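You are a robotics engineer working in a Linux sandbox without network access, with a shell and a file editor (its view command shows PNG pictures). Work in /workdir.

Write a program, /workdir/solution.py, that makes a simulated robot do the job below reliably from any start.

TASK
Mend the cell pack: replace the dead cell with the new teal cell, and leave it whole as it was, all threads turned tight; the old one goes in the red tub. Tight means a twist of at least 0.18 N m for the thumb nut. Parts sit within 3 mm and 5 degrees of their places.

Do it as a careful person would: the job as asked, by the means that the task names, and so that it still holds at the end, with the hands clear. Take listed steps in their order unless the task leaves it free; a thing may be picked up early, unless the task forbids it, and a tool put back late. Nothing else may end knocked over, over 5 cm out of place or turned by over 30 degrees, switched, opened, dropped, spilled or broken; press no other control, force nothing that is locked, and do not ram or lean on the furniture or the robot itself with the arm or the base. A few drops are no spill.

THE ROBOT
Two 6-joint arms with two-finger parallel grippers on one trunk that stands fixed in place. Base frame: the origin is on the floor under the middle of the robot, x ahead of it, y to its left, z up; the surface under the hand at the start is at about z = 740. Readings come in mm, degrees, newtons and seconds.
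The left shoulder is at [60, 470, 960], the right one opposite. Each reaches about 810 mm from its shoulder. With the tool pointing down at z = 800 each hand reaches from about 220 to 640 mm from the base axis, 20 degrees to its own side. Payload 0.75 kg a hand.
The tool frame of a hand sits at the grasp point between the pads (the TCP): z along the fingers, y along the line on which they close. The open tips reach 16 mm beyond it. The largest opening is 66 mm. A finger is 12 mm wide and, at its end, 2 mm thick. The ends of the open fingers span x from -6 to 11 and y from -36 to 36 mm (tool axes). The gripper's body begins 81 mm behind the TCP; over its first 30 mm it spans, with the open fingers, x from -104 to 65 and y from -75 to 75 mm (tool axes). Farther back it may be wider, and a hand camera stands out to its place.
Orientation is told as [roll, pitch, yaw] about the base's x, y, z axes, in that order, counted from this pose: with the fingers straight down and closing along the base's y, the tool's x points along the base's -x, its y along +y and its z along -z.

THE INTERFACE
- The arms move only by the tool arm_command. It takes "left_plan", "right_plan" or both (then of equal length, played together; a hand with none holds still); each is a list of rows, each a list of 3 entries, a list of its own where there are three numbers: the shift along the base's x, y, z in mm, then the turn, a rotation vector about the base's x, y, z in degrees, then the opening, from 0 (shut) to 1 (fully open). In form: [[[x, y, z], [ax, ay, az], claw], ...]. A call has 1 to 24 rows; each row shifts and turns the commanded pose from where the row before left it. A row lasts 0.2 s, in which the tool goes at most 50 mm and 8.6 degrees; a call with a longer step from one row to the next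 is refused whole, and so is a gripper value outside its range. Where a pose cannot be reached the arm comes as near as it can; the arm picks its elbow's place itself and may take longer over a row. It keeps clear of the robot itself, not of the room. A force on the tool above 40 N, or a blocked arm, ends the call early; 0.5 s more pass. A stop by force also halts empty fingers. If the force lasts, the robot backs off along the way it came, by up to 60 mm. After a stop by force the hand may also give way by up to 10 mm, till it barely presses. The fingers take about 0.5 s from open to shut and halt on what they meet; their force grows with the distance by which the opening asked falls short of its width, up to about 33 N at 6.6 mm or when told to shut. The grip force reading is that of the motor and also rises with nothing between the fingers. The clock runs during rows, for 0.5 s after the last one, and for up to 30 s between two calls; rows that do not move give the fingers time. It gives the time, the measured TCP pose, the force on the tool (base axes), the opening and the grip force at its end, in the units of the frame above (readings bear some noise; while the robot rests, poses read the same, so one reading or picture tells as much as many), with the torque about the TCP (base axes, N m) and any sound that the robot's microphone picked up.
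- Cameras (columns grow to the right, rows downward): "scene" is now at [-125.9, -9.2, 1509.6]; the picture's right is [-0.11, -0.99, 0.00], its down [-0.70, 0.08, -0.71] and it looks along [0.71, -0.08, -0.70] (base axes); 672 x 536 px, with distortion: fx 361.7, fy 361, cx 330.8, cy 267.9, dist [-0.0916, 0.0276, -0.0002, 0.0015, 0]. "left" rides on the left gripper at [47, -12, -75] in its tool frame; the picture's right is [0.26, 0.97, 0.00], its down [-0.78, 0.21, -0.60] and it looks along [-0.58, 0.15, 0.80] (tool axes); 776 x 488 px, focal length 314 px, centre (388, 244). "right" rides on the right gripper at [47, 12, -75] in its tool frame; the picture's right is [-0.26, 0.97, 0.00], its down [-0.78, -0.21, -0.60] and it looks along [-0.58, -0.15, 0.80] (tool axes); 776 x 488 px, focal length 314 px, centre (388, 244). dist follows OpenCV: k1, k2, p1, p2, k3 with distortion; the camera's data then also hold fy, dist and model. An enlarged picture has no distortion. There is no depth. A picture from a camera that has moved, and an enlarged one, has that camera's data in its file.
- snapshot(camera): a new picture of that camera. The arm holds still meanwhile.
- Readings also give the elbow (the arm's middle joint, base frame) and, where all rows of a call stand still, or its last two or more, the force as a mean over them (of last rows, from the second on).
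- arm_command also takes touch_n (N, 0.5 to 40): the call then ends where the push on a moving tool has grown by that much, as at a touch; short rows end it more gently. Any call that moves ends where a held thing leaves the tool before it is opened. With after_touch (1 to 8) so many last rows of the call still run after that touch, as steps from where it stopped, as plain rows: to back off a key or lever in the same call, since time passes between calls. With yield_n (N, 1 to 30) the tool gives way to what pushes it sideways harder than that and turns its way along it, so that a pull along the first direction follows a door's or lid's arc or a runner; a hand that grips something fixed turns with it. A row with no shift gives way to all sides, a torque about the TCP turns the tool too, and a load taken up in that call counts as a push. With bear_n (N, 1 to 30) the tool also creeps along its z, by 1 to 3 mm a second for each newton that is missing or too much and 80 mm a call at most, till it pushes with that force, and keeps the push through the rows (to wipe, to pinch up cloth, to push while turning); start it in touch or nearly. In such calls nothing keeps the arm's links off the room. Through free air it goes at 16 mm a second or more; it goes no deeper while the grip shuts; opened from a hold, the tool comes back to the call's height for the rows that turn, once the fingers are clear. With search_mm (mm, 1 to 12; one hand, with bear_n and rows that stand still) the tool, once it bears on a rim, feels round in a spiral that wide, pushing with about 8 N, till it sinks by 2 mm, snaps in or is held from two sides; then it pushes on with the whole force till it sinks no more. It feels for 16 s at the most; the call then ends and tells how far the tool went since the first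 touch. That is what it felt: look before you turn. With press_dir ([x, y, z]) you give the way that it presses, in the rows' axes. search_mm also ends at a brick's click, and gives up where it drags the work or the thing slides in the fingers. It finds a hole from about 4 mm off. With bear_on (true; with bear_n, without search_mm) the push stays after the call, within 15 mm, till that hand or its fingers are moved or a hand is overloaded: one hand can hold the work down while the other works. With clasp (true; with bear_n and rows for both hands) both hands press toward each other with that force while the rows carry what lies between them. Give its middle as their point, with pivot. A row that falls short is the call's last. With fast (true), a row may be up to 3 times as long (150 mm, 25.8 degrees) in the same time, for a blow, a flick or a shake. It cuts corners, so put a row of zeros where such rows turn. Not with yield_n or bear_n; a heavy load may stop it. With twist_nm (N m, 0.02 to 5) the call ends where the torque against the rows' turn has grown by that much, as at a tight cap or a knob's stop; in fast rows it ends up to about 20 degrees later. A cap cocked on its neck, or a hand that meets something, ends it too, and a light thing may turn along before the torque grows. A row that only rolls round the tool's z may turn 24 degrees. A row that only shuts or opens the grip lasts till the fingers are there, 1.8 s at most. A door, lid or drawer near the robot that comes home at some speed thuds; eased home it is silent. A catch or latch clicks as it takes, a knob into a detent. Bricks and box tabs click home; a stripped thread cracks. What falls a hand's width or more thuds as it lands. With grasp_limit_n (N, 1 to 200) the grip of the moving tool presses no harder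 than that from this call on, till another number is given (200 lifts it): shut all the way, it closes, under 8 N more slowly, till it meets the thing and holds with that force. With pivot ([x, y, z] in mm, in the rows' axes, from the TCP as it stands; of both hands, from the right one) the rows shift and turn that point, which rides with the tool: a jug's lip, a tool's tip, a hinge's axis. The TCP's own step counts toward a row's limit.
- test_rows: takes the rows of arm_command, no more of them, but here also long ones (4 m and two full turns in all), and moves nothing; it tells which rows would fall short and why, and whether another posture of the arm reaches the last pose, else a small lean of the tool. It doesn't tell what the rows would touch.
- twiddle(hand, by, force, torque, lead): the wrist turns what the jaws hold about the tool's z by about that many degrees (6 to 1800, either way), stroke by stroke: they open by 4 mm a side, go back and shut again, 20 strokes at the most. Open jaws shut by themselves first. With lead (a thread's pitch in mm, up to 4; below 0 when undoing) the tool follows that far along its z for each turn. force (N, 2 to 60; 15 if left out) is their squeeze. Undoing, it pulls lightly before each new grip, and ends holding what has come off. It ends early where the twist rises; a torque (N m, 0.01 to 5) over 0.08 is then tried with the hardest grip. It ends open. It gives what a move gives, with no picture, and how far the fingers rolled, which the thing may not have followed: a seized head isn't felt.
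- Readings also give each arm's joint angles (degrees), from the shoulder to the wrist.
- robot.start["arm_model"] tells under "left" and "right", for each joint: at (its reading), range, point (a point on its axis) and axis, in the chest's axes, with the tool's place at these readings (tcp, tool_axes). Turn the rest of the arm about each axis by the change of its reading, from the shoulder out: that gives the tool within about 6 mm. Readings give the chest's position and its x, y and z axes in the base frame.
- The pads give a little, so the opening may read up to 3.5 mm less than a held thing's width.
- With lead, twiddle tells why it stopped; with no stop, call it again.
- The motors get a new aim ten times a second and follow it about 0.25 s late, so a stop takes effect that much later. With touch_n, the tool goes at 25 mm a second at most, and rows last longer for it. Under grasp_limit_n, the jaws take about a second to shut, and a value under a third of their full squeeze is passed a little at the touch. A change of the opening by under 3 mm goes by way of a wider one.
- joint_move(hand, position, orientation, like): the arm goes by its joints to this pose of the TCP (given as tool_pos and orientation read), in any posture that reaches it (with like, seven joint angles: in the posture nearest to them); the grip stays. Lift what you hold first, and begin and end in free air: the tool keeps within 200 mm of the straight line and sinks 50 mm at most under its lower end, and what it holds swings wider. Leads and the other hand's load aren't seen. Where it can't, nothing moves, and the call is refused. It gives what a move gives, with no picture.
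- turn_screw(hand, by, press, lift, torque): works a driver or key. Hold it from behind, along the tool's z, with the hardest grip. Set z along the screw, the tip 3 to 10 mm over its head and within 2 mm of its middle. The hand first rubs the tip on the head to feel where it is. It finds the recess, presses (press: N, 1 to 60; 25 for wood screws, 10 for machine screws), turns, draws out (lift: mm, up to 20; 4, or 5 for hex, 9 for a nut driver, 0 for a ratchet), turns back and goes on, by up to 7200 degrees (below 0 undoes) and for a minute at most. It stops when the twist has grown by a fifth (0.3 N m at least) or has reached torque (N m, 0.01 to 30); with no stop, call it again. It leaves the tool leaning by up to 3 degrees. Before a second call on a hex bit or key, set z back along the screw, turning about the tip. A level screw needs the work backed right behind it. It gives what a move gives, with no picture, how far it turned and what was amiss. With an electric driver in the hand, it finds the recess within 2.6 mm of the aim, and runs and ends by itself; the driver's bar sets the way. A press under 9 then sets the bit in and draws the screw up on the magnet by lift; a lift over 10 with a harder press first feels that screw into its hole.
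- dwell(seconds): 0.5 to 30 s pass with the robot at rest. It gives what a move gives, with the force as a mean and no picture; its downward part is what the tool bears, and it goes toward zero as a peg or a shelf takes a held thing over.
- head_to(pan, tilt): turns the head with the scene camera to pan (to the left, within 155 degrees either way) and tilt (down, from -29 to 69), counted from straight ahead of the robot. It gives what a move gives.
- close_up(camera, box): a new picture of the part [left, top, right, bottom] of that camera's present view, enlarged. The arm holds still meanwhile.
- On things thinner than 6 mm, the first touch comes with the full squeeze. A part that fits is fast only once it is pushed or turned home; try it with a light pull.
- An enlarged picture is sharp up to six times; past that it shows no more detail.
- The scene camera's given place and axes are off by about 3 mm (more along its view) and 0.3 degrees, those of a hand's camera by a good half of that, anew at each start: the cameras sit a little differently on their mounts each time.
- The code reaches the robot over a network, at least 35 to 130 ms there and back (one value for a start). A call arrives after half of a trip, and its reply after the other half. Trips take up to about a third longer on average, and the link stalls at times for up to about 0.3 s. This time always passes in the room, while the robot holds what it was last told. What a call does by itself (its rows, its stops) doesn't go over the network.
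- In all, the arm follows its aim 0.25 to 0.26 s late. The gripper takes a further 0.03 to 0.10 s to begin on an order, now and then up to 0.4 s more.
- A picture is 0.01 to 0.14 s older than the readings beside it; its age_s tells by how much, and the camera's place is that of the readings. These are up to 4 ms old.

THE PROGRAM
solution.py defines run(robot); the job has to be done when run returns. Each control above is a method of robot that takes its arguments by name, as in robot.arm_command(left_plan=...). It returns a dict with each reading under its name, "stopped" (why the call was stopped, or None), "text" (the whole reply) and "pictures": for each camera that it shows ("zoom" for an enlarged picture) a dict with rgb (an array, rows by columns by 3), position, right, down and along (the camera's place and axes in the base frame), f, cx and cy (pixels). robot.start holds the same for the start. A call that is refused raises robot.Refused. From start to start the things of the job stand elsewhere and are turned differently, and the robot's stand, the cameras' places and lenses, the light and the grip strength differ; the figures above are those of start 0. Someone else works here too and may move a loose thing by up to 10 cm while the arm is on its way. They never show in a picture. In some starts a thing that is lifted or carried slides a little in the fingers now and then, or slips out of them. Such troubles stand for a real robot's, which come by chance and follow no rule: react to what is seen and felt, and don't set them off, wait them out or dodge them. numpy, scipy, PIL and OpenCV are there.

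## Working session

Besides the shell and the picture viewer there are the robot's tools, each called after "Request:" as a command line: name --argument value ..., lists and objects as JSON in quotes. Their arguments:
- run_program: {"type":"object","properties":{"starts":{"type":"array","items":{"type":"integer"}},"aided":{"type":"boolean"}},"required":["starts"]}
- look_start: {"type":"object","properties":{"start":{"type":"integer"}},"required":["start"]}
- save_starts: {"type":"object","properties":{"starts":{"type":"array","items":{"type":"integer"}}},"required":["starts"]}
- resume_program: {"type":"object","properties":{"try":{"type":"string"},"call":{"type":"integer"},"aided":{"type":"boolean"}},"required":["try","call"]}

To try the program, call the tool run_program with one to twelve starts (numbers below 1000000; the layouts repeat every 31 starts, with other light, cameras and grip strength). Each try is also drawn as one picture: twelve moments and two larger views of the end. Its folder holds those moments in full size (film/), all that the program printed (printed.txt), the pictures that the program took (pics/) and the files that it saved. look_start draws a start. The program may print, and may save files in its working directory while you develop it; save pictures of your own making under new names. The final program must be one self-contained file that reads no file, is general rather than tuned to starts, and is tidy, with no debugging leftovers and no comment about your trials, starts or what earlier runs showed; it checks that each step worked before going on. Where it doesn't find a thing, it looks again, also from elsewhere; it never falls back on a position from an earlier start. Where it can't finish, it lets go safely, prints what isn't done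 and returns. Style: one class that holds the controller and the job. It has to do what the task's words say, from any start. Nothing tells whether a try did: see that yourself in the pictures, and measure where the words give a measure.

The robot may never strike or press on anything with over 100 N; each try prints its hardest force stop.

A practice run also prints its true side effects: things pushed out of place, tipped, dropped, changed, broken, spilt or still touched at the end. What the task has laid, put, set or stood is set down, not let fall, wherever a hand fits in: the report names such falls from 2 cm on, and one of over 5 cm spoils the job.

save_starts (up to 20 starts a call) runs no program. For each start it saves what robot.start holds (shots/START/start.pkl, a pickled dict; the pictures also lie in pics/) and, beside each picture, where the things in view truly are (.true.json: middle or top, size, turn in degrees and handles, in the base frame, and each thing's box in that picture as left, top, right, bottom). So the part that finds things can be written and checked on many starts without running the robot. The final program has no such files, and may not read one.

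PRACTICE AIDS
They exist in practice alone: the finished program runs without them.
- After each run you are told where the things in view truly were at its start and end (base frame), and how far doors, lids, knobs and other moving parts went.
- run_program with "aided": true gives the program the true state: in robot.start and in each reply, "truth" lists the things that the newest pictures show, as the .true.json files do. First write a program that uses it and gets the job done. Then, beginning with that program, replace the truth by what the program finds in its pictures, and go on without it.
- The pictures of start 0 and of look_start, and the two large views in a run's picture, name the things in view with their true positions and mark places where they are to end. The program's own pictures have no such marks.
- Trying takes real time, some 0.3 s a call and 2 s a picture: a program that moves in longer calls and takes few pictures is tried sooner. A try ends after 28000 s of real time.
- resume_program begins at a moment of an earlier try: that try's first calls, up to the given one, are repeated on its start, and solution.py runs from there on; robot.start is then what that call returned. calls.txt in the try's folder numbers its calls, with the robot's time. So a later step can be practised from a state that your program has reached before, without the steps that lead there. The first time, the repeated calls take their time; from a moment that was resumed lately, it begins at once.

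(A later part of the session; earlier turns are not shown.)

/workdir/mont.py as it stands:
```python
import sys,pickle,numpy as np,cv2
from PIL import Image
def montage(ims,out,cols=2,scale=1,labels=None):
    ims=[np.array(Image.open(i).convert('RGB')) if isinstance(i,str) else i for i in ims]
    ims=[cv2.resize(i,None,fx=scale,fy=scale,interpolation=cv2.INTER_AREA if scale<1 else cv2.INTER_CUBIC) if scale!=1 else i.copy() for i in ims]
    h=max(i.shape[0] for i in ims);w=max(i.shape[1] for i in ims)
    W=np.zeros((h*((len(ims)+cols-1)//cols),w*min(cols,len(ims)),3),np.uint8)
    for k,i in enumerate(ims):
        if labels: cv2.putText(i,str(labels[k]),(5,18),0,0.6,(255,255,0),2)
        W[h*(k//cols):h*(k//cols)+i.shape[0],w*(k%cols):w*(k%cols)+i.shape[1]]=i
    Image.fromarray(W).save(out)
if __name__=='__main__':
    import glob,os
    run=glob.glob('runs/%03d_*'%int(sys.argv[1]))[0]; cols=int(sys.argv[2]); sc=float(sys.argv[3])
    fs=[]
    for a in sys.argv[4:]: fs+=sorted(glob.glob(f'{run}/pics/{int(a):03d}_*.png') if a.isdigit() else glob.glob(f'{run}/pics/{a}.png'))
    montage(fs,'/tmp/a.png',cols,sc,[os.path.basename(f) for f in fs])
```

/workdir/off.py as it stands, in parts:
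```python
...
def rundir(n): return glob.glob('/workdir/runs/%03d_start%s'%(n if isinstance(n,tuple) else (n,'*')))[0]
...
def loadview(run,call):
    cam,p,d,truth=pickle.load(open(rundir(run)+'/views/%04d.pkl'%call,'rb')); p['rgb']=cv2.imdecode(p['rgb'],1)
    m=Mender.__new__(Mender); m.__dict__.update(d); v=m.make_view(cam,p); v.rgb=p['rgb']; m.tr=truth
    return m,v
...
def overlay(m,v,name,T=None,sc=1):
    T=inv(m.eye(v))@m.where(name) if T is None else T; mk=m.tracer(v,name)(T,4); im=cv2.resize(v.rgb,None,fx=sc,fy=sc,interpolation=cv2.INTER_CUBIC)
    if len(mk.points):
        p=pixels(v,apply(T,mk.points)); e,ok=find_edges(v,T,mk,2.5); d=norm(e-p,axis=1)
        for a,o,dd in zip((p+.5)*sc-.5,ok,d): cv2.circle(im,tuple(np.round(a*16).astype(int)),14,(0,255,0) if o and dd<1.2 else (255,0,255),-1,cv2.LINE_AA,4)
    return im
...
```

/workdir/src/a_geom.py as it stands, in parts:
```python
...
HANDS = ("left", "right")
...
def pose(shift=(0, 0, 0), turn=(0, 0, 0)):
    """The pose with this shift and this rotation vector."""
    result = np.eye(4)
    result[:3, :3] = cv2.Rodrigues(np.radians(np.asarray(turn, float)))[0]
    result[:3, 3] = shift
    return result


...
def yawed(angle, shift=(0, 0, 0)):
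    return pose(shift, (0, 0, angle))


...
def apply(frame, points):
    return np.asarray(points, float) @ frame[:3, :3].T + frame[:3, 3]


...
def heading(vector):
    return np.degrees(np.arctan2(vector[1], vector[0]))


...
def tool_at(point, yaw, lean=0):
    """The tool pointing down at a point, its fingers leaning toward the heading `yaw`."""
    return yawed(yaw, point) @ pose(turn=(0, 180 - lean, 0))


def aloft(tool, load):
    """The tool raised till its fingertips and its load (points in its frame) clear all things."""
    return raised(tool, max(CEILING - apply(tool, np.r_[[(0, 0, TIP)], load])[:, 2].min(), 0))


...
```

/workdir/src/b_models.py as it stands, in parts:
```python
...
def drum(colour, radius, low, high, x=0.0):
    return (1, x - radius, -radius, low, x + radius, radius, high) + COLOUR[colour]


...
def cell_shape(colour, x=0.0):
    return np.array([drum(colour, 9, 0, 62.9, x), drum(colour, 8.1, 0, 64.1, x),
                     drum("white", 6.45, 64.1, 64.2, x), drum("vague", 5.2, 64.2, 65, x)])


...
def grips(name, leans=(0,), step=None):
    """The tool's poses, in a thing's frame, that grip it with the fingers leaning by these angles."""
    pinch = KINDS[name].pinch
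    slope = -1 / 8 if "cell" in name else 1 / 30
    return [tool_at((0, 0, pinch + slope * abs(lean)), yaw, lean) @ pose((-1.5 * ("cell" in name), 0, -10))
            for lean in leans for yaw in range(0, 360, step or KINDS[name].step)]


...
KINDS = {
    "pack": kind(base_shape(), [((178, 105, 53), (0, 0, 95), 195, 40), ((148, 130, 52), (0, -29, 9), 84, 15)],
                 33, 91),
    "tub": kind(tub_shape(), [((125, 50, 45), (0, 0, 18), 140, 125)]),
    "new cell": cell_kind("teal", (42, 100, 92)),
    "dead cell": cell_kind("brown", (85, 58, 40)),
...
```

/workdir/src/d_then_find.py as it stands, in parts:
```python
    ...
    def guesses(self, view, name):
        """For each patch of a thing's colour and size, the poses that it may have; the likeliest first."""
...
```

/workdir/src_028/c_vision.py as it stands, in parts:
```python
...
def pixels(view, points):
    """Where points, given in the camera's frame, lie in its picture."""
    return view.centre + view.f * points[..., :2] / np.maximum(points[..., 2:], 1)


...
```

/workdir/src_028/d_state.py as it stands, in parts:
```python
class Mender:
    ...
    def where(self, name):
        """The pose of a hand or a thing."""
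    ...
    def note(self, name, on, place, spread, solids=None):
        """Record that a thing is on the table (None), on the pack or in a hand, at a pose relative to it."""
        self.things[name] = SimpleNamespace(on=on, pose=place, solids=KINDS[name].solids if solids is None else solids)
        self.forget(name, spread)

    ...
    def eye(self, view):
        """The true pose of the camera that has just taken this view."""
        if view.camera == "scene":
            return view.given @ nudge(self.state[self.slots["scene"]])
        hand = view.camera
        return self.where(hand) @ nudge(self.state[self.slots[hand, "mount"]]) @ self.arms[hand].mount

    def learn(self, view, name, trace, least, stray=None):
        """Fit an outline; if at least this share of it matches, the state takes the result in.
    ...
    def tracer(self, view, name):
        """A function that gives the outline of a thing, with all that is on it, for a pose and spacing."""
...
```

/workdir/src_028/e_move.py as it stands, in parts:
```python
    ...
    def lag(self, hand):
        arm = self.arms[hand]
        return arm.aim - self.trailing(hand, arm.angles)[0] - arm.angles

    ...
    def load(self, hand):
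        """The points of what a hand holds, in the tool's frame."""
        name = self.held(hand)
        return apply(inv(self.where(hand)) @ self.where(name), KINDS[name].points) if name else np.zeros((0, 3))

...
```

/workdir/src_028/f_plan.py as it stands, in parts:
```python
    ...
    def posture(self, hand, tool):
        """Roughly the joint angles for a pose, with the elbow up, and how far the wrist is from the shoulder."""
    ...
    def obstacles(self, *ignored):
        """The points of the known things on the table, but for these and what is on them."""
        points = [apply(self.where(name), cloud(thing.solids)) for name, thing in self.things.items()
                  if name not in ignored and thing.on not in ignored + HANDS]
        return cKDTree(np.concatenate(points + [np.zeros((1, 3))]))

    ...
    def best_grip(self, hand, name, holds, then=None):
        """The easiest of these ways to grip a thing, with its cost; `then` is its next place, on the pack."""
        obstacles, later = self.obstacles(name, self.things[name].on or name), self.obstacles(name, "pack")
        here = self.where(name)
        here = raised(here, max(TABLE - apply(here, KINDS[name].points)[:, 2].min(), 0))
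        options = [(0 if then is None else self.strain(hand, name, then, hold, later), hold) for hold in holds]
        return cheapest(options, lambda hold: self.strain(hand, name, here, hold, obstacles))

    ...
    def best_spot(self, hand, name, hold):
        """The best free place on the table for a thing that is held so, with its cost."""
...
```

```bash
cd /workdir && ./lg 29_6 | grep -A14 "MARK 7"; ./lg 29_15 | grep -A18 "MARK 7"; ./lg 29_23 | grep -A34 "MARK 7" | grep -v settle; ls runs/029_start6/fits | tail -8;  python3 - <<'E'
from mont import *
import glob
g=lambda s,c:sorted(glob.glob('/workdir/runs/029_start%d/fits/%04d_*'%(s,c)))[0]
montage([g(6,184),g(6,187),g(15,191) if glob.glob('/workdir/runs/029_start15/fits/0191_*') else g(15,192),g(15,233)],'/tmp/a.png',2,1)
E
```

```text
MARK 7 take off the board 165 t 382.8
 fit 169 left pack 359 0.91 [-0. 0.1 -0.1 -0.2 0. -0.1]
 fit 169 left board 166 0.90 [0. 0.1 -0.1 -0. 0. -0.]
 settle 170 1 [1.9 1.1 -1.2] [0.6 -0.7 -1.4 -0.3 0.4 -0.1]
 approach 171 left board [384. 157. 837.] yaw -79 lean 0 [43. 29. 93. 2. 58. -36.] 1.6s
 seize 172 27.3 32.1 0.0s
 ! 173 arm_command stopped in row 11 (left hand): the held thing left the tool; the commanded pose is now the measured one []
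the board has slipped from the fingers; trying again
 fit 184 scene board 27 0.47 [-10. 0.8 -0.2 0. 0. 0.]
 fit 184 scene board 42 0.61 [3.2 -0.9 -0.1 -0. -0. 0.1]
 fit 184 scene board 42 0.61 [3.2 -0.9 -0.1 -0. -0. 0.1]
MARK 8 put the dead cell in the tub 184 t 409.7
 fit 187 left pack 116 0.52 [0. -0.2 0.1 0. -0. 0.1]
 fit 189 left pack 120 0.47 [0.4 -0.5 0. 0. -0. -0.1]
 fit 190 scene pack 260 0.67 [-0.4 0.6 0.1 0. -0. 0.]
MARK 7 take off the board 171 t 370.9
 fit 175 left pack 262 0.85 [-0.1 -0.5 -0. 0.2 -0. 0.]
 fit 177 left pack 297 0.91 [-0.3 0. -0.2 0.1 -0. 0.]
 fit 177 left board 153 0.89 WIDE [-0.3 -0.3 0.6 0.2 0.3 0.]
 settle 178 1 [0.7 0.8 -0.8] [0.5 0.8 -0.8 0.2 -0. -0.3]
 approach 179 left board [370. 140. 837.] yaw -88 lean 0 [46. 29. 93. 2. 58. -36.] 3.2s
 seize 180 26.9 33.6 0.0s
 fit 183 left board 202 0.94 [0.5 0.2 -0.9 -0.5 -1.6 -0.]
 best_spot 183 left board 3.6 [560. 235. 740.] yaw -90 lean 0 0.3s
 ! 184 arm_command stopped in row 7 (left hand): the held thing left the tool; the commanded pose is now the measured one ['heard: thud']
the board has slipped from the fingers; trying again
 fit 193 scene board 42 0.59 [-0.7 -0.3 0.2 -0. -0. 0.3]
 fit 193 scene board 62 0.71 [0.7 0.2 0.3 0. 0. 0.2]
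 fit 193 scene board 62 0.71 [0.7 0.2 0.3 0. 0. 0.2]
MARK 8 put the dead cell in the tub 193 t 399.8
 fit 196 left pack 362 0.89 [0.4 0.6 0. 0. -0. -0.1]
 fit 198 left pack 435 0.90 [-0. -0. -0. 0. -0. -0.1]
 fit 198 left dead cell 29 1.00 [-0. 0. -0. -0. -0. -0.]
 settle 199 6 [1.1 0.6 -0.] [0.1 -0.9 0.2 -0.6 -0.3 -0.]
MARK 7 take off the board 128 t 306.9
 fit 132 left pack 252 0.88 [-0.2 -0.1 -0. 0.1 -0. 0.1]
 fit 134 left pack 311 0.89 [0.2 0.2 0.1 0.1 0. 0.2]
 fit 134 left board 116 0.77 [0. -0.1 0. 0. 0. 0.]
 approach 138 left board [546. 291. 837.] yaw -109 lean 0 [20. 41. 71. 1. 68. -87.] 3.3s
the jaws have missed the board; trying again
 fit 146 scene pack 7 0.11 [-11.4 -19.4 0.6 -0.1 0. -1.4]
 fit 146 scene pack 510 0.85 [0. 0.1 -0. -0. 0. 0.2]
 fit 146 scene pack 510 0.85 [0. 0.1 -0. -0. 0. 0.2]
 fit 149 left pack 238 0.86 [0.5 -0.8 0. -0.1 -0. 0.4]
 fit 151 left pack 264 0.86 [-0. 0.2 -0.1 -0. 0. -0.]
 fit 151 left board 84 0.72 [0. 0. -0. -0. 0. 0.]
 approach 152 left board [547. 291. 836.] yaw -109 lean 0 [20. 41. 71. 0. 68. -87.] 3.8s
 seize 153 27.2 33.2 0.0s
 fit 156 left board 160 0.89 [0.3 -0.1 -0.5 -0. -0. 0.1]
 best_spot 156 left board 0.7 [320. 175. 740.] yaw -90 lean 0 0.4s
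 fit 159 left board 173 0.91 [0.1 0. -0.1 0.1 -0. -0.]
 fit 165 left board 117 0.77 [-0.4 0.1 -0.3 -0. 0. -0.1]
MARK 8 put the dead cell in the tub 165 t 371.1
 fit 169 left pack 321 0.88 [0.4 -0.3 0. 0. -0. -0.4]
 fit 171 left pack 297 0.77 [-0. -0.1 -0. 0. -0. 0.1]
 fit 171 left dead cell 25 0.96 [-0. -0. -0. 0. -0. -0.]
 approach 175 left dead cell [543. 278. 822.] yaw -109 lean 0 [21. 42. 72. 1. 66. -86.] 3.3s
 seize 176 16.8 33.2 0.0s
 fit 179 left dead cell 57 0.94 [0.6 -0.8 -0.2 -0.7 -0.7 0.]
 fit 180 scene tub 710 0.98 [0. -0.6 -0.9 -0. -0. 0.]
 best_in_tub 180 [-36. -19. 10.] yaw -158 lean 46 1.2s
 fit 182 scene tub 647 0.94 [0.1 -0.2 -0.2 -0. -0. 0.]
 best_in_tub 182 [-36. -19. 10.] yaw -158 lean 46 1.0s
 fit 185 left dead cell 63 0.91 [-0.8 0.6 0.5 0.5 0.5 0.]
0169_pack.jpg
0184_board.jpg
0187_pack.jpg
0189_pack.jpg
0190_dead_cell.jpg
0190_pack.jpg
0191_dead_cell.jpg
0197_dead_cell.jpgTraceback (most recent call last):
  File "<stdin>", line 4, in <module>
  File "<stdin>", line 3, in <lambda>
IndexError: list index out of range
```

View /tmp/a.png

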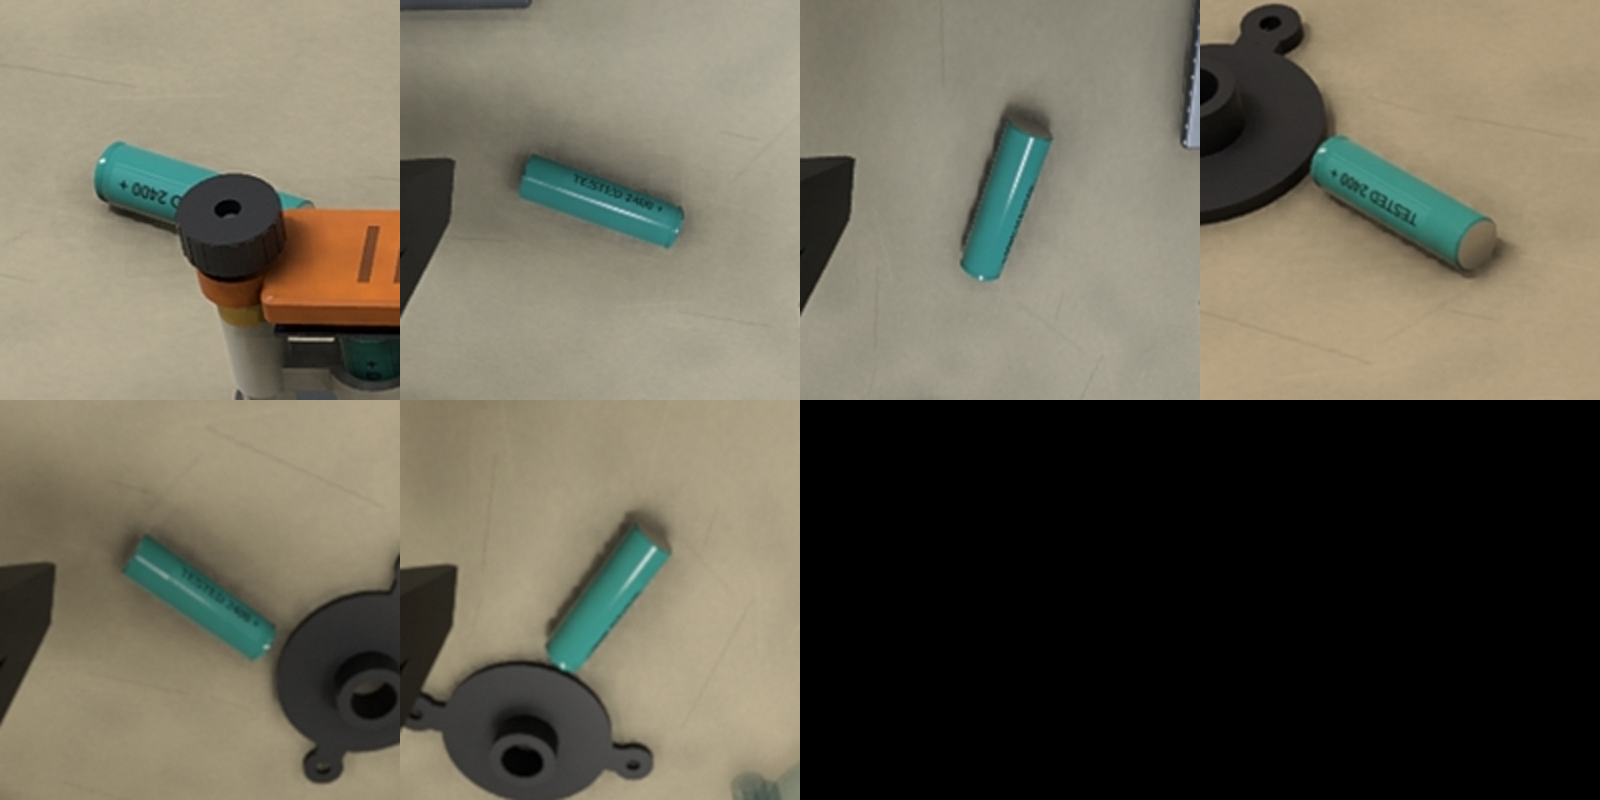

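```bash
cd /workdir && cat > fv <<'E'
#!/usr/bin/env python3
# fv RUN cols scale START:CALL[name]...
import sys,glob,re; sys.path.insert(0,'/workdir')
from mont import *
fs=[];L=[]
for a in sys.argv[4:]:
    s,c,n=re.match(r'(\d+):(\d+)(.*)',a).groups(); d='/workdir/runs/%03d_start%s'%(int(sys.argv[1]),s)
    if n=='raw':
        p=pickle.load(open(d+'/views/%04d.pkl'%int(c),'rb'))[1]; fs.append(cv2.imdecode(p['rgb'],1)); L.append(a); continue
    g=sorted(glob.glob(d+'/fits/%04d_*%s*'%(int(c),n)))
    if g: fs.append(g[0]); L.append(a)
    else: print('none',a)
montage(fs,'/tmp/a.png',int(sys.argv[2]),float(sys.argv[3]),L)
E
chmod +x fv; ./fv 29 3 0.7 6:184 15:193 15:183 ; ./lg 29_16 | grep -A52 "MARK 5" | grep -v "settle" | cut -c1-100
```

```text
MARK 5 take off the second nut 63 t 154.7
 fit 67 left pack 185 0.83 [0.7 0.8 -0.2 0.1 -0. -0.]
 fit 67 left second nut 38 0.82 [-0. -0. 0.1 0. -0. -0.]
 approach 68 left second nut [393. 272. 856.] yaw -25 lean 0 [30. 17. 109. 2. 54. 6.] 1.6s
 roll 70 [94.7 -0.3 116.] J6 -163 Mz 0.06 o 39.6 0.0s
 roll 72 [95.9 0.3 116.8] J6 163 Mz -0.05 o 23.6 0.0s
 roll 73 [95.7 0.8 117.1] J6 -163 Mz -0.01 o 39.5 0.0s
 roll 75 [96.1 -0.7 117.7] J6 164 Mz -0.05 o 23.8 0.0s
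 roll 76 [96.7 0.5 117.6] J6 -163 Mz 0.03 o 39.4 0.0s
 roll 78 [95.9 0. 118.8] J6 164 Mz -0.03 o 23.6 0.0s
 roll 79 [95.8 -0.9 118.8] J6 -163 Mz 0.04 o 39.8 0.0s
 roll 81 [96.2 -0.4 119.7] J6 163 Mz -0.06 o 24.0 0.0s
 roll 82 [95.8 0.9 119.6] J6 -163 Mz 0.08 o 39.6 0.0s
 roll 84 [96.2 0.9 120.6] J6 163 Mz 0.0 o 23.7 0.0s
 roll 85 [95.5 0.5 120.5] J6 -163 Mz 0.04 o 39.8 0.0s
 roll 87 [96.1 0.7 121.3] J6 164 Mz 0.02 o 23.6 0.0s
 roll 88 [95.8 0.3 121.] J6 -163 Mz -0.05 o 39.5 0.0s
 roll 90 [96.1 0.1 121.6] J6 163 Mz -0.04 o 24.1 0.0s
 roll 91 [95.5 -0.2 121.4] J6 -163 Mz 0.08 o 39.8 0.0s
 roll 93 [95.9 -0.4 121.4] J6 164 Mz 0.02 o 24.3 0.0s
 fit 94 scene pack 99 0.40 [-0.1 -0.4 -0. -0. -0. 0.1]
 fit 95 scene pack 118 0.41 [-0.2 -0.5 -0. -0. -0. 0.1]
the pack is not where it was; trying again
 fit 103 scene pack 458 0.76 [-5.3 -0.4 -0. 0. 0. 0.6]
 fit 103 scene pack 641 0.87 [5.2 0.4 -0.1 -0. -0.1 0.5]
 fit 103 scene pack 641 0.87 [5.2 0.4 -0.1 -0. -0.1 0.5]
 fit 106 left pack 128 0.68 [1.4 0.4 -0.1 0. -0.1 -0.]
 fit 106 left second nut 48 0.90 [-0.1 -0. 5.1 0. -0. 0.]
 fit 107 left pack 188 0.81 [0.3 -0.7 -0. -0. -0. 0.1]
 fit 107 left second nut 52 0.93 [0. -0.1 0.5 0. 0. -0.]
 approach 108 left second nut [392. 272. 862.] yaw -25 lean 0 [30. 16. 109. 2. 55. 6.] 3.8s
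 roll 110 [96. -1.3 122.6] J6 -163 Mz 0.03 o 40.1 0.0s
 roll 112 [95.9 -0.1 122.9] J6 163 Mz -0.03 o 24.4 0.0s
 roll 113 [95.1 0.6 123.1] J6 -163 Mz 0.03 o 40.3 0.0s
 roll 115 [96. 0.6 123.3] J6 164 Mz 0.05 o 24.1 0.0s
 fit 116 scene pack 112 0.42 [-0.2 0.5 -0. 0. -0. -0.1]
 fit 117 scene pack 132 0.43 [-0.3 0.5 -0. 0. -0. -0.1]
the pack is not where it was; trying again
 fit 125 scene pack 476 0.77 [-4.3 -0.4 0.1 0. 0. 0.4]
 fit 125 scene pack 713 0.93 [4.2 0.5 -0.1 0. -0.1 0.4]
 fit 125 scene pack 713 0.93 [4.2 0.5 -0.1 0. -0.1 0.4]
 fit 128 left pack 211 0.88 [0.9 0.3 -0.1 0. -0.1 0.]
 fit 128 left second nut 52 0.92 [0. -0.2 0.6 0. -0. -0.]
 approach 129 left second nut [394. 273. 862.] yaw -25 lean 0 [30. 16. 108. 2. 55. 6.] 2.2s
 roll 131 [94.5 -0.7 122.3] J6 -164 Mz 0.01 o 40.1 0.0s
 roll 133 [96.4 2.1 123.] J6 164 Mz 0.05 o 23.6 0.0s
 roll 134 [94.8 -0.3 122.9] J6 -163 Mz 0.01 o 39.7 0.0s
 roll 136 [96.9 1.6 122.9] J6 164 Mz 0.04 o 23.8 0.0s
 fit 137 scene pack 102 0.40 [0.3 0.6 -0. 0. -0. 0.3]
 fit 138 scene pack 133 0.43 [0.2 0.7 -0.1 0. -0. 0.3]
```

View /tmp/a.png

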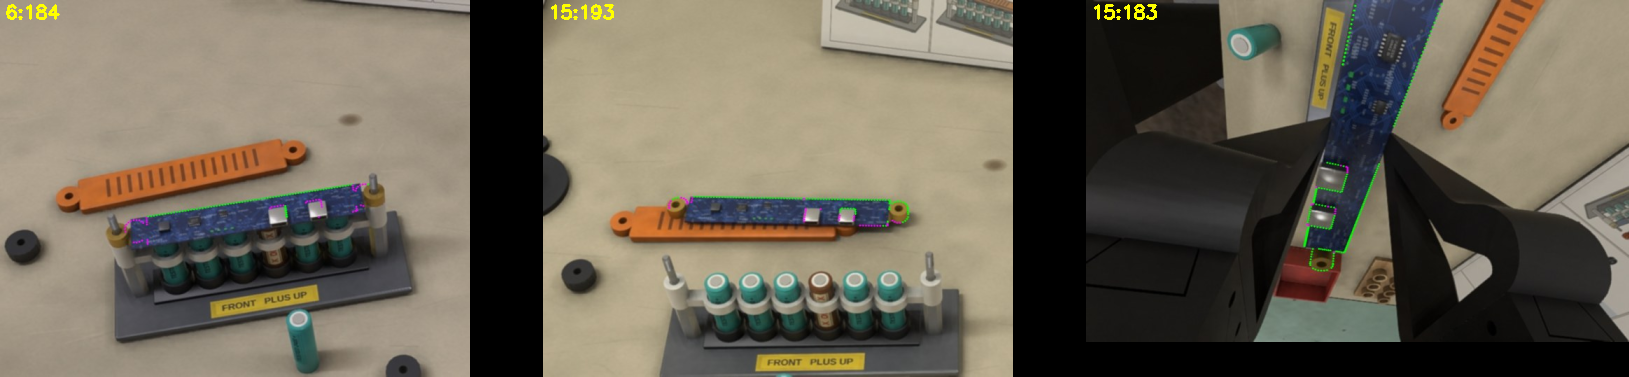

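```bash
cd /workdir && ./lg 29_23 | grep -A75 "MARK 13" | grep -v "File\|^^\|~~" | cut -c1-110 | head -72; for s in 18 22; do ./lg 29_$s | grep "cell\|best_for" | head -9; done;  ./fv 29 3 0.75 16:94 18:6 22:6
```

```text
MARK 13 tighten the first nut 294 t 564.7
 fit 297 left pack 450 0.92 [-0.2 -0.4 -0.1 -0. 0. 0.]
 fit 297 left first nut 49 0.89 [0. -0. -0. 0. 0. -0.]
 settle 298 0 [0.6 0.6 -0.5] [0.6 0.6 -0.5 0. -0.1 -0.3]
 approach 298 left first nut [577. 382. 863.] yaw -18 lean 0 [9. 40. 67. 0. 73. -8.] 1.5s
 roll 300 [-95.6 -0.6 123.3] J6 163 Mz 0.03 o 39.6 0.0s
 roll 302 [-96.3 -0.3 122.5] J6 -163 Mz 0.04 o 23.8 0.0s
 roll 303 [-95.8 0.2 123.] J6 163 Mz -0.06 o 39.9 0.0s
 roll 305 [-96.8 -0.2 122.2] J6 -164 Mz 0.03 o 23.8 0.0s
 roll 306 [-95.7 -1.3 122.8] J6 163 Mz -0.04 o 39.8 0.0s
 roll 308 [-98.5 0.7 122.] J6 -164 Mz 0.03 o 23.6 0.0s
 roll 309 [-95.9 1. 121.9] J6 163 Mz 0.03 o 39.9 0.0s
 roll 311 [-97.8 -0.5 121.3] J6 -164 Mz -0.02 o 24.0 0.0s
 roll 312 [-95.7 -0.5 121.6] J6 163 Mz -0.01 o 40.0 0.0s
 roll 314 [-98.7 0.9 120.7] J6 -163 Mz -0.01 o 24.3 0.0s
 roll 315 [-95.3 1. 120.9] J6 163 Mz -0.02 o 39.8 0.0s
 settle 315 1 [-0.8 1. -3.4] [-0.7 0.5 -0.1 -0.1 0. -0.1]
 roll 318 [-97.6 0.4 117.] J6 -164 Mz 0.01 o 24.2 0.0s
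 roll 319 [-95.5 0.6 118.3] J6 163 Mz 0.02 o 40.3 0.0s
 ! 321 arm_command stopped in row 21 (left hand): the torque grew by the amount asked; the commanded pose is n
 roll 321 [-100. 1.4 117.6] J6 -101 Mz -0.2 o 23.5 0.0s
 fit 324 left pack 530 0.97 [-0.8 0.4 0.1 0.1 0. -0.3]
 fit 324 left first nut 27 0.72 [-0.2 0.3 -0.2 -0.1 -0. -0.]
 fit 327 left pack 426 0.92 [-0.3 0.6 -0. 0. 0. -0.1]
 fit 327 left first nut 47 0.90 [-0.1 -0.1 0.4 0. -0. 0.]
 settle 328 2 [1.5 0.8 1.8] [0.7 -0.1 1.6 0.7 0.5 0.2]
 approach 330 left first nut [578. 384. 855.] yaw -19 lean 1 [9. 40. 68. 1. 71. -9.] 2.1s
 roll 332 [-99.4 -6.4 110.9] J6 163 Mz -0.22 o 40.1 0.0s
 settle 332 9 [4.9 -5.3 5.6] [0.2 0.1 1.7 0.9 0.5 0.]
 roll 343 [-99.1 -0.9 114.8] J6 -163 Mz 0.07 o 0.3 0.0s
the jaws have missed the first nut; trying again
 fit 349 left pack 420 0.88 WIDE [-1.2 13.6 -0. 0. 0. -6.7]
 fit 349 left first nut 50 0.95 [0.1 -0.1 0. 0. 0. 0.]
the first nut is not where it was; trying again
 fit 354 scene first nut 6 0.40 [-26.6 -13. 1. -0.1 0.1 -0.2]
 fit 354 scene first nut 6 0.38 [-12.5 -7.6 -0.6 -0. 0. 0.1]
 fit 354 scene first nut 11 0.56 [-1.2 -4.7 19.6 1.2 -0.1 -0.1]
 fit 354 scene first nut 8 0.47 [-1.3 4.9 -21.4 -0.2 0.1 0.1]
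 fit 354 scene first nut 11 0.56 [-1.2 -4.7 19.6 1.2 -0.1 -0.1]
Traceback (most recent call last):
RuntimeError: the first nut cannot be gripped where it is
MARK end 354 t 710.5
cpu 73.316060395
 fit 9 scene new cell 62 1.00 [-4.9 0.6 0.7 0. 0. -0.]
 fit 9 scene new cell 62 1.00 [4.9 -0.6 0.7 -0. -0. -0.]
 fit 9 scene new cell 32 0.73 [-0.4 0.7 -0.7 -0.2 0. 0.]
 fit 9 scene new cell 33 0.71 [-0.7 -1. 1.7 -0.2 -0. -0.]
 fit 9 scene new cell 62 1.00 [4.9 -0.6 0.7 -0. -0. -0.]
MARK 1 pick out the dead cell 10 t 11.4
 best_for_pack 18 [-60. 30. 0. 0. 0. 0.] 0.4s
MARK 3 bring the new cell within reach 28 t 55.7
RuntimeError: the new cell is out of reach
 fit 10 scene new cell 50 0.82 [-4.3 -0.7 0.7 0. 0. -0.5]
 fit 10 scene new cell 50 0.82 [4.3 0.7 0.7 -0. -0. -0.5]
 fit 10 scene new cell 38 0.73 [-0.5 -1. -2. -0.2 0. 0.]
 fit 10 scene new cell 39 0.73 [-0.8 0.8 2.8 -0.2 -0. -0.]
 fit 10 scene new cell 50 0.82 [4.3 0.7 0.7 -0. -0. -0.5]
MARK 1 pick out the dead cell 11 t 10.8
 best_for_pack 19 [0. 0. 0. 0. 0. 0.] 0.5s
MARK 3 bring the new cell within reach 19 t 39.7
RuntimeError: the new cell is out of reach
none 22:6
```

View /tmp/a.png

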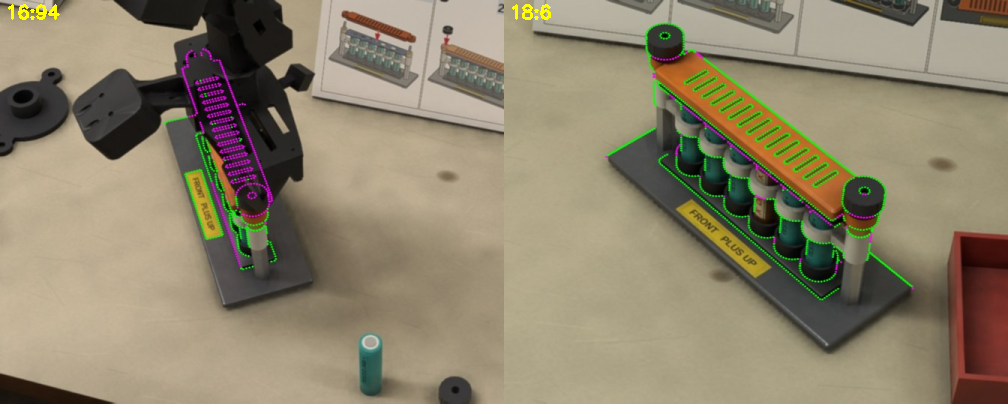

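```bash
cd /workdir && cat > t25.py <<'E'
from off import *
import re,json
for r in (27,29):
  for d in sorted(glob.glob('runs/%03d_start*'%r),key=lambda d:int(d.split('start')[1])):
    s=int(d.split('start')[1]); L=open(d+'/log.txt').read().split('\n'); out=[]
    for i,l in enumerate(L):
        if re.match(r'  approach \d+ \w+ board',l):
            z=float(re.findall(r'\[([^\]]*)\]',L[i-1])[-1].split()[2]); nx=' '.join(L[i+1:i+6])
            f=re.search(r'fit \d+ \w+ board \d+ [\d.]+ \w* *\[([^\]]*)\]',' '.join(L[i+1:i+3]))
            out.append('%5.1f %5s %s'%(z,f[1].split()[2] if f else '-','DROP' if 'left the tool' in nx else 'MISS' if 'missed' in nx else '    '))
    if out: print(r,'%2d'%s,*out)
R=[]
for n in range(31):
    T=json.load(open(glob.glob('/workdir/shots/%d/pics/*scene*.true.json'%n)[0])); T=T if isinstance(T,list) else T['things']; g=lambda n:[t for t in T if t['name']==n]
    try: b=g('cell pack base')[0]; c=max(g('teal cell'),key=lambda t:norm(np.array(t['centre'])-b['centre']))['centre']; tub=g('red tub')[0]
    except Exception as e: print(n,'?'); continue
    tub=tub.get('centre') or tub.get('top')
    R.append((round(min(np.hypot(c[0]-60,c[1]-y) for y in (470,-470))),n,int(c[2]),round(np.hypot(tub[0]-60,tub[1]-470))))
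print(sorted(R))
m=load((29,18)); print(m.arms['right'].limits.T)
E
python3 t25.py
```

```text
27  0  -0.5  -0.4        0.5   0.4     
27  3  -1.7  -0.7        0.3   0.1     
27  4  -0.6  -0.4        0.5  -0.3     
27  7   0.3  -0.3       -1.0   -0.     
27  8  -1.4  -1.7       -1.0  -0.2     
27  9  -0.8  -0.6       -1.2  -0.3     
27 10  -0.2  -0.4        0.3  -0.2     
27 11  -0.7  -0.1       -0.5  -0.5     
27 12  -1.1  -0.6 DROP  -1.5  -0.6     
27 13  -0.9  -0.5        0.7  -0.4     
27 14  -1.2  -0.5        0.1  -0.3     
29  2   2.1  -1.8       -1.6  -0.4     
29  6  -1.4     - DROP
29 15  -0.8  -0.9 DROP
29 17  -0.6  -0.4       -1.1  -0.9     
29 19   0.0   -0.        0.5   0.4     
29 20  -0.8  -0.3       -1.6  -0.2     
29 21  -1.2  -0.2        0.3  -0.1     
29 23  -2.1     - MISS  -1.2  -0.5        0.8  -0.3     
29 24  -0.7  -0.3        0.2  -0.3     
[(410, 16, 772, 647), (513, 23, 772, 611), (543, 4, 772, 769), (561, 24, 772, 662), (567, 7, 772, 769), (567, 30, 772, 593), (589, 11, 772, 716), (596, 29, 772, 769), (598, 28, 772, 636), (599, 25, 772, 679), (602, 20, 772, 636), (607, 1, 772, 622), (614, 14, 772, 724), (615, 12, 772, 662), (622, 26, 772, 593), (632, 27, 772, 687), (641, 2, 781, 679), (648, 17, 772, 679), (654, 15, 772, 769), (658, 9, 772, 679), (665, 10, 772, 704), (667, 21, 772, 769), (676, 8, 772, 636), (679, 5, 772, 622), (685, 3, 772, 679), (685, 13, 772, 624), (688, 0, 772, 719), (688, 6, 772, 679), (720, 19, 772, 704), (731, 22, 781, 692), (748, 18, 772, 677)]
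[[-175.00 -104.00    2.00 -175.00 -105.00 -175.00]
 [ 175.00   70.00  178.00  175.00  126.00  175.00]]
```

```bash
cd /workdir && cat > t26.py <<'E'
from off import *
name='new cell'
for st in (18,22):
    m=load((29,st)); print(st,m.where(name)[:3,3]); ob=m.obstacles(name)
    for hand in HANDS:
      for lean in range(30,66,3):
        here=m.where(name); y0=heading(here[:3,3]-m.arms[hand].shoulder)-heading(here[:3,0])
        hold=tool_at((0,0,58-lean/8),y0,lean)@pose((-1.5,0,-10)); tool=here@hold
        a,s=m.posture(hand,tool); a2,s2=m.posture(hand,aloft(tool,apply(inv(hold),KINDS[name].points)))
        if s>600: continue
        c,h=m.best_grip(hand,name,grips(name,[lean]))
        print(hand,lean,a.round(),round(s),a2[4].round(),round(s2),'cost %.1f'%c,'spot %.1f'%m.best_spot(hand,name,hold)[0])
E
python3 t26.py; ./fv 29 2 1 18:9 22:10
```

```text
18 [694.06 -71.77 741.27]
right 48 [32.00 70.00 34.00 -0.00 28.00  0.00] 594 44.0 604 cost inf spot 3.0
right 51 [32.00 68.00 39.00 -0.00 22.00  0.00] 588 38.0 595 cost inf spot 3.3
right 54 [32.00 67.00 44.00 -0.00 15.00  0.00] 581 30.0 587 cost inf spot 3.7
right 57 [32.00 66.00 47.00 -0.00 10.00  0.00] 576 24.0 579 cost inf spot 4.2
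right 60 [32.00 66.00 50.00 -0.00  4.00  0.00] 571 18.0 572 cost inf spot 4.6
right 63 [  32.00   66.00   52.00 -180.00    1.00  180.00] 567 12.0 566 cost inf spot 5.0
22 [641.36 -12.46 740.50]
left 51 [40.00 71.00 33.00  0.00 24.00 -0.00] 594 40.0 602 cost inf spot 1.7
left 54 [40.00 69.00 39.00  0.00 18.00 -0.00] 588 33.0 594 cost inf spot 1.9
left 57 [40.00 68.00 43.00  0.00 12.00 -0.00] 583 26.0 586 cost inf spot 2.1
left 60 [40.00 68.00 46.00  0.00  6.00 -0.00] 578 20.0 579 cost inf spot 2.3
left 63 [40.00 68.00 48.00  0.00  1.00 -0.00] 574 14.0 573 cost inf spot 2.7
right 45 [38.00 69.00 35.00 -0.00 31.00  0.00] 592 48.0 604 cost inf spot 1.6
right 48 [38.00 66.00 41.00 -0.00 24.00  0.00] 585 41.0 595 cost inf spot 2.0
right 51 [38.00 65.00 46.00 -0.00 18.00  0.00] 578 34.0 586 cost 6.0 spot 2.5
right 54 [38.00 64.00 49.00 -0.00 12.00  0.00] 572 27.0 578 cost inf spot 2.9
right 57 [38.00 64.00 52.00 -0.00  7.00  0.00] 567 21.0 570 cost inf spot 3.5
right 60 [38.00 63.00 55.00 -0.00  2.00  0.00] 562 16.0 563 cost inf spot 3.9
right 63 [  38.00   64.00   57.00 -180.00    3.00  180.00] 558 10.0 557 cost inf spot 4.3
```

View /tmp/a.png

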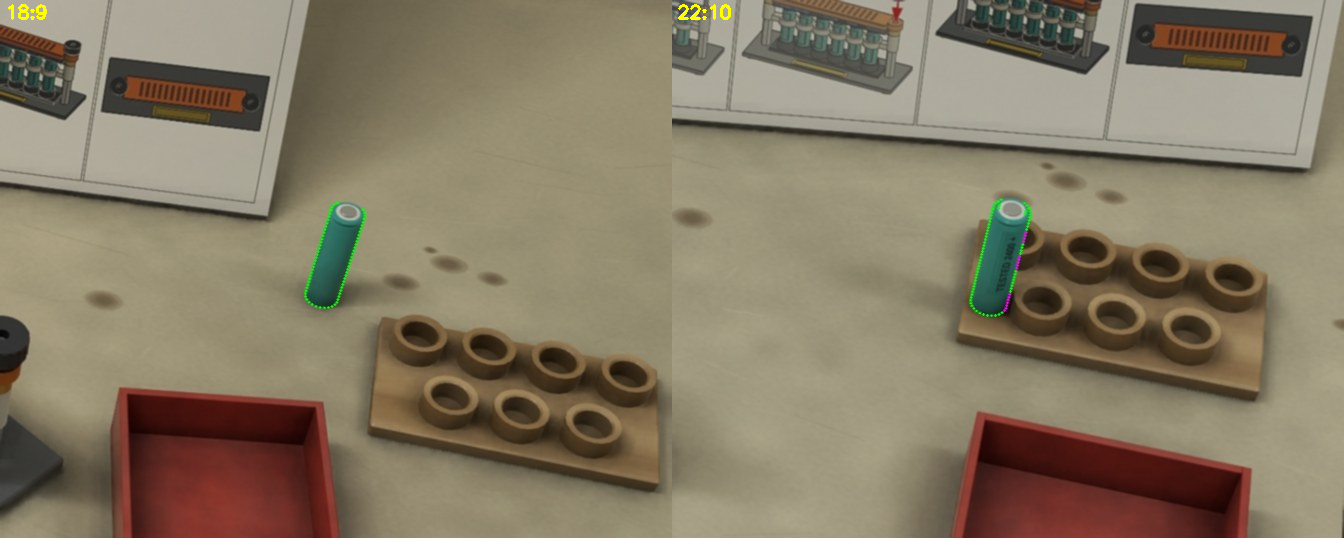

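```bash
cd /workdir && cat > t27.py <<'E'
from off import *
m=load((29,23)); L=pickle.load(open(rundir((29,23))+'/moves.pkl','rb')); a=m.arms['left']
for n,h,mode,k,aim,ang,off in L:
    if 314<=n<=336:
        a.aim,a.angles,a.offset=aim,ang,off
        print(n,mode or '      ','%2d'%k,ang.round(1),'lag',m.lag(h)[:5],'off',off[:5])
E
python3 t27.py | sed 's/0 / /g; s/  */ /g'; python3 - <<'E'
import glob,re,numpy as np
# sinking in the first swing back after each approach
for r in (27,29):
  o=[]
  for d in glob.glob('/workdir/runs/%03d_start*'%r):
    L=open(d+'/log.txt').read().split('\n')
    for i,l in enumerate(L):
        if re.match(r'  approach \d+ \w+ \w+ nut',l) and L[i+1].startswith('  roll'):
            z=float(re.search(r'\[(.*?)\]',l)[1].split()[2])-740; p=[float(x) for x in re.search(r'\[(.*?)\]',L[i+1])[1].split()]
            if z<119 and 'J6 16' in L[i+1]: o.append((round(p[2],1),z,round(np.hypot(abs(p[0])-96,p[1]),1)))
  print(sorted(o))
E
```

```text
314 24 [ 9.1 40.0 67.5 0.5 71.7 -163.40] lag [ 0.23 0.52 -0.03 0.07 0.06] off [ 0.15 0.09 -0.35 -0.08 0.03]
315 16 [ 9.5 40.0 67.4 0.6 72.0 163.20] lag [-0.1 0.47 0.1 -0.04 -0.22] off [ 0.15 0.09 -0.35 -0.08 0.03]
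316 settle 4 [ 9.5 40.4 67.3 0.4 71.9 163.40] lag [-0.02 1.27 0.06 -0.16 0.07] off [ 0.15 0.09 -0.35 -0.08 0.03]
317 1 [ 9.5 40.4 67.3 0.3 72.2 163.50] lag [-0.05 0.01 0.01 0.09 -0.31] off [ 0.15 0.09 -0.35 -0.09 0.03]
318 24 [ 9.3 40.5 67.4 0.3 71.8 -163.90] lag [ 0.16 -0.03 -0.07 0.14 0.09] off [ 0.15 0.09 -0.35 -0.09 0.03]
319 16 [ 9.5 40.4 67.3 0.4 72.0 163.40] lag [-0.02 0.06 0.04 -0.01 -0.15] off [ 0.15 0.09 -0.35 -0.09 0.03]
32 1 [ 9.5 40.4 67.3 0.4 71.9 163.80] lag [-0.1 0.05 0.26 0.07 -0.26] off [ 0.15 0.09 -0.35 -0.09 0.03]
321 24 [ 9.2 40.3 67.5 0.0 71.3 -101.30] lag [ 0.0 0.0 0.0 -0.0 0.00] off [ 0.15 0.09 -0.35 -0.09 0.03]
322 2 [ 9.2 40.4 67.5 0.2 71.4 -100.50] lag [-0.02 -0.02 0.01 -0.19 -0.06] off [ 0.15 0.09 -0.35 -0.09 0.03]
323 4 [ 9.2 38.5 64.9 0.2 76.2 -100.10] lag [ 0.01 -1.45 -0.8 -0.08 0.36] off [ 0.15 0.09 -0.35 -0.09 0.03]
325 2 [ 9.2 38.4 64.8 0.2 76.2 -100.00] lag [ 0.07 -1.26 -0.45 -0.14 0.13] off [ 0.15 0.06 -0.37 -0.09 0.02]
326 16 [ 9.3 38.2 64.2 0.4 76.6 -7.50] lag [ 0.11 -0.92 -0.52 -0.11 0.71] off [ 0.15 0.06 -0.37 -0.09 0.02]
328 6 [ 9.3 40.6 67.6 0.7 71.5 -8.40] lag [ 0.16 1.4 -0.32 -0.37 0.53] off [ 0.15 0.05 -0.39 -0.09 -0.01]
329 settle 4 [ 9.1 40.4 67.8 1.0 71.4 -8.50] lag [ 0.2 -1.23 -0.19 -0.72 -0.36] off [ 0.15 0.04 -0.39 -0.09 0.06]
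33 settle 4 [ 9.1 40.4 68.1 1.1 70.8 -9.10] lag [ 0.06 0.02 -0.23 -0.12 0.00] off [ 0.15 0.06 -0.37 -0.23 0.07]
331 1 [ 9.0 40.4 68.4 1.2 70.6 -9.10] lag [ 0.06 0.01 -0.36 -0.06 0.19] off [ 0.15 0.07 -0.36 -0.22 0.10]
332 16 [ 8.9 40.1 69.2 0.3 70.6 163.40] lag [ 0.17 0.23 -1.19 0.81 0.19] off [ 0.15 0.07 -0.36 -0.22 0.10]
333 settle 4 [ 8.9 40.1 69.0 0.4 70.5 163.60] lag [-0.03 0.01 -1.3 1.25 0.13] off [ 0.15 0.07 -0.36 -0.22 0.10]
334 settle 4 [ 8.9 39.8 69.0 1.4 70.1 162.50] lag [ 0.08 -1.37 0.01 0.16 -0.53] off [ 0.15 0.1 -0.33 0.1 0.15]
335 settle 4 [ 8.8 39.7 69.3 1.4 69.7 162.60] lag [ 0.08 0.03 -0.32 0.33 -0.18] off [ 0.15 0.07 -0.37 0.12 0.11]
336 settle 4 [ 8.7 39.6 69.6 1.8 69.2 162.90] lag [ 0.06 -1.37 -0.28 0.16 -0.00] off [ 0.15 0.07 -0.36 0.17 0.11]
[(112.8, 115.0, np.float64(2.1)), (113.1, 116.0, np.float64(1.9)), (113.2, 116.0, np.float64(1.4)), (113.3, 116.0, np.float64(2.1)), (113.6, 115.0, np.float64(1.7)), (113.6, 116.0, np.float64(2.2)), (113.7, 116.0, np.float64(3.4)), (114.2, 116.0, np.float64(1.8)), (114.6, 115.0, np.float64(1.7)), (114.6, 116.0, np.float64(0.2)), (114.6, 116.0, np.float64(5.4)), (114.9, 115.0, np.float64(1.1)), (115.6, 116.0, np.float64(0.9)), (115.8, 116.0, np.float64(1.1)), (115.9, 116.0, np.float64(1.3)), (116.1, 117.0, np.float64(0.2)), (116.3, 116.0, np.float64(1.6)), (116.6, 116.0, np.float64(2.5)), (116.9, 117.0, np.float64(1.7)), (117.0, 118.0, np.float64(2.8)), (117.2, 117.0, np.float64(0.1)), (117.8, 118.0, np.float64(0.8))]
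[(110.9, 115.0, np.float64(7.2)), (112.3, 117.0, np.float64(0.8)), (113.1, 115.0, np.float64(2.7)), (113.1, 117.0, np.float64(1.3)), (113.5, 115.0, np.float64(2.5)), (114.0, 118.0, np.float64(1.6)), (114.3, 115.0, np.float64(2.2)), (115.0, 116.0, np.float64(2.0)), (116.0, 116.0, np.float64(2.5)), (116.4, 117.0, np.float64(0.7)), (117.1, 116.0, np.float64(1.3)), (117.2, 117.0, np.float64(0.2)), (117.2, 117.0, np.float64(0.3))]
```

```bash
cd /workdir && cat > t28.py <<'E'
from off import *
def shape(k):
    if k==0: return cell_shape('teal')
    if k==1: return np.r_[cell_shape('teal'),[drum('table',8.3,-0.1,0)]]
    if k==2: return np.r_[cell_shape('teal'),[drum('table',9,-0.1,0)]]
ims=[]
for st,cs in ((1,(210,212,214,217)),(24,(220,222,224,227))):
    for c in cs:
        try: m,v=loadview((28,st),c)
        except Exception as e: continue
        t=min([t for t in m.tr if t['name']=='teal cell'],key=lambda t:t['centre'][2]); out=[]
        for k in (0,1,2):
          r=[]
          for turn in (0,180):
            ax={1:65,24:55}[st]
            m.things.pop('new cell',None); g=m.guesses(v,'new cell')
            if g and c not in (210,): ax=heading(g[0][2][:3,2])%180
            P=yawed(ax+turn,t['centre'])@pose(turn=(0,90,0))@pose((0,0,-32))
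            m.note('new cell',None,P,[7,7,2,.01,.01,5],shape(k)); R=m.learn(v,'new cell',m.tracer(v,'new cell'),np.inf); r.append('%3.0f %.2f'%(R.merit*R.share,R.share))
            if k==1 and R.share:
                p=(pixels(v,apply(inv(m.eye(v)),t['centre']))*2).astype(int); ims.append(np.pad(overlay(m,v,'new cell',R.frame,2),((150,150),(150,150),(0,0)))[p[1]+30:p[1]+270,p[0]+30:p[0]+270])
          out.append(' / '.join(r))
        print(st,c,round(ax),' | '.join(out))
montage(ims,'/tmp/a.png',6,1)
E
python3 t28.py
```

```text
1 210 65   5 0.53 /   2 0.43 |   5 0.53 /   2 0.43 |   5 0.53 /   7 0.57
1 212 82  46 0.98 /  39 0.98 |  46 0.98 /  39 0.98 |  50 0.96 /  46 0.98
1 214 83   8 0.54 /   9 0.60 |  20 0.72 /   9 0.60 |  20 0.73 /  14 0.65
1 217 82  42 1.00 /  28 0.82 |  42 1.00 /  50 0.98 |  49 1.00 /  46 0.96
24 220 70   5 0.45 /   5 0.47 |  14 0.62 /   5 0.47 |  16 0.64 /   7 0.48
24 222 70  32 0.85 /  26 0.86 |  46 0.95 /  26 0.86 |  46 0.98 /  30 0.85
24 224 70  32 0.85 /  25 0.84 |  13 0.62 /  25 0.84 |  14 0.65 /  23 0.78
24 227 70  31 0.89 /  21 0.74 |  31 0.89 /  47 0.96 |  32 0.86 /  43 0.96
```

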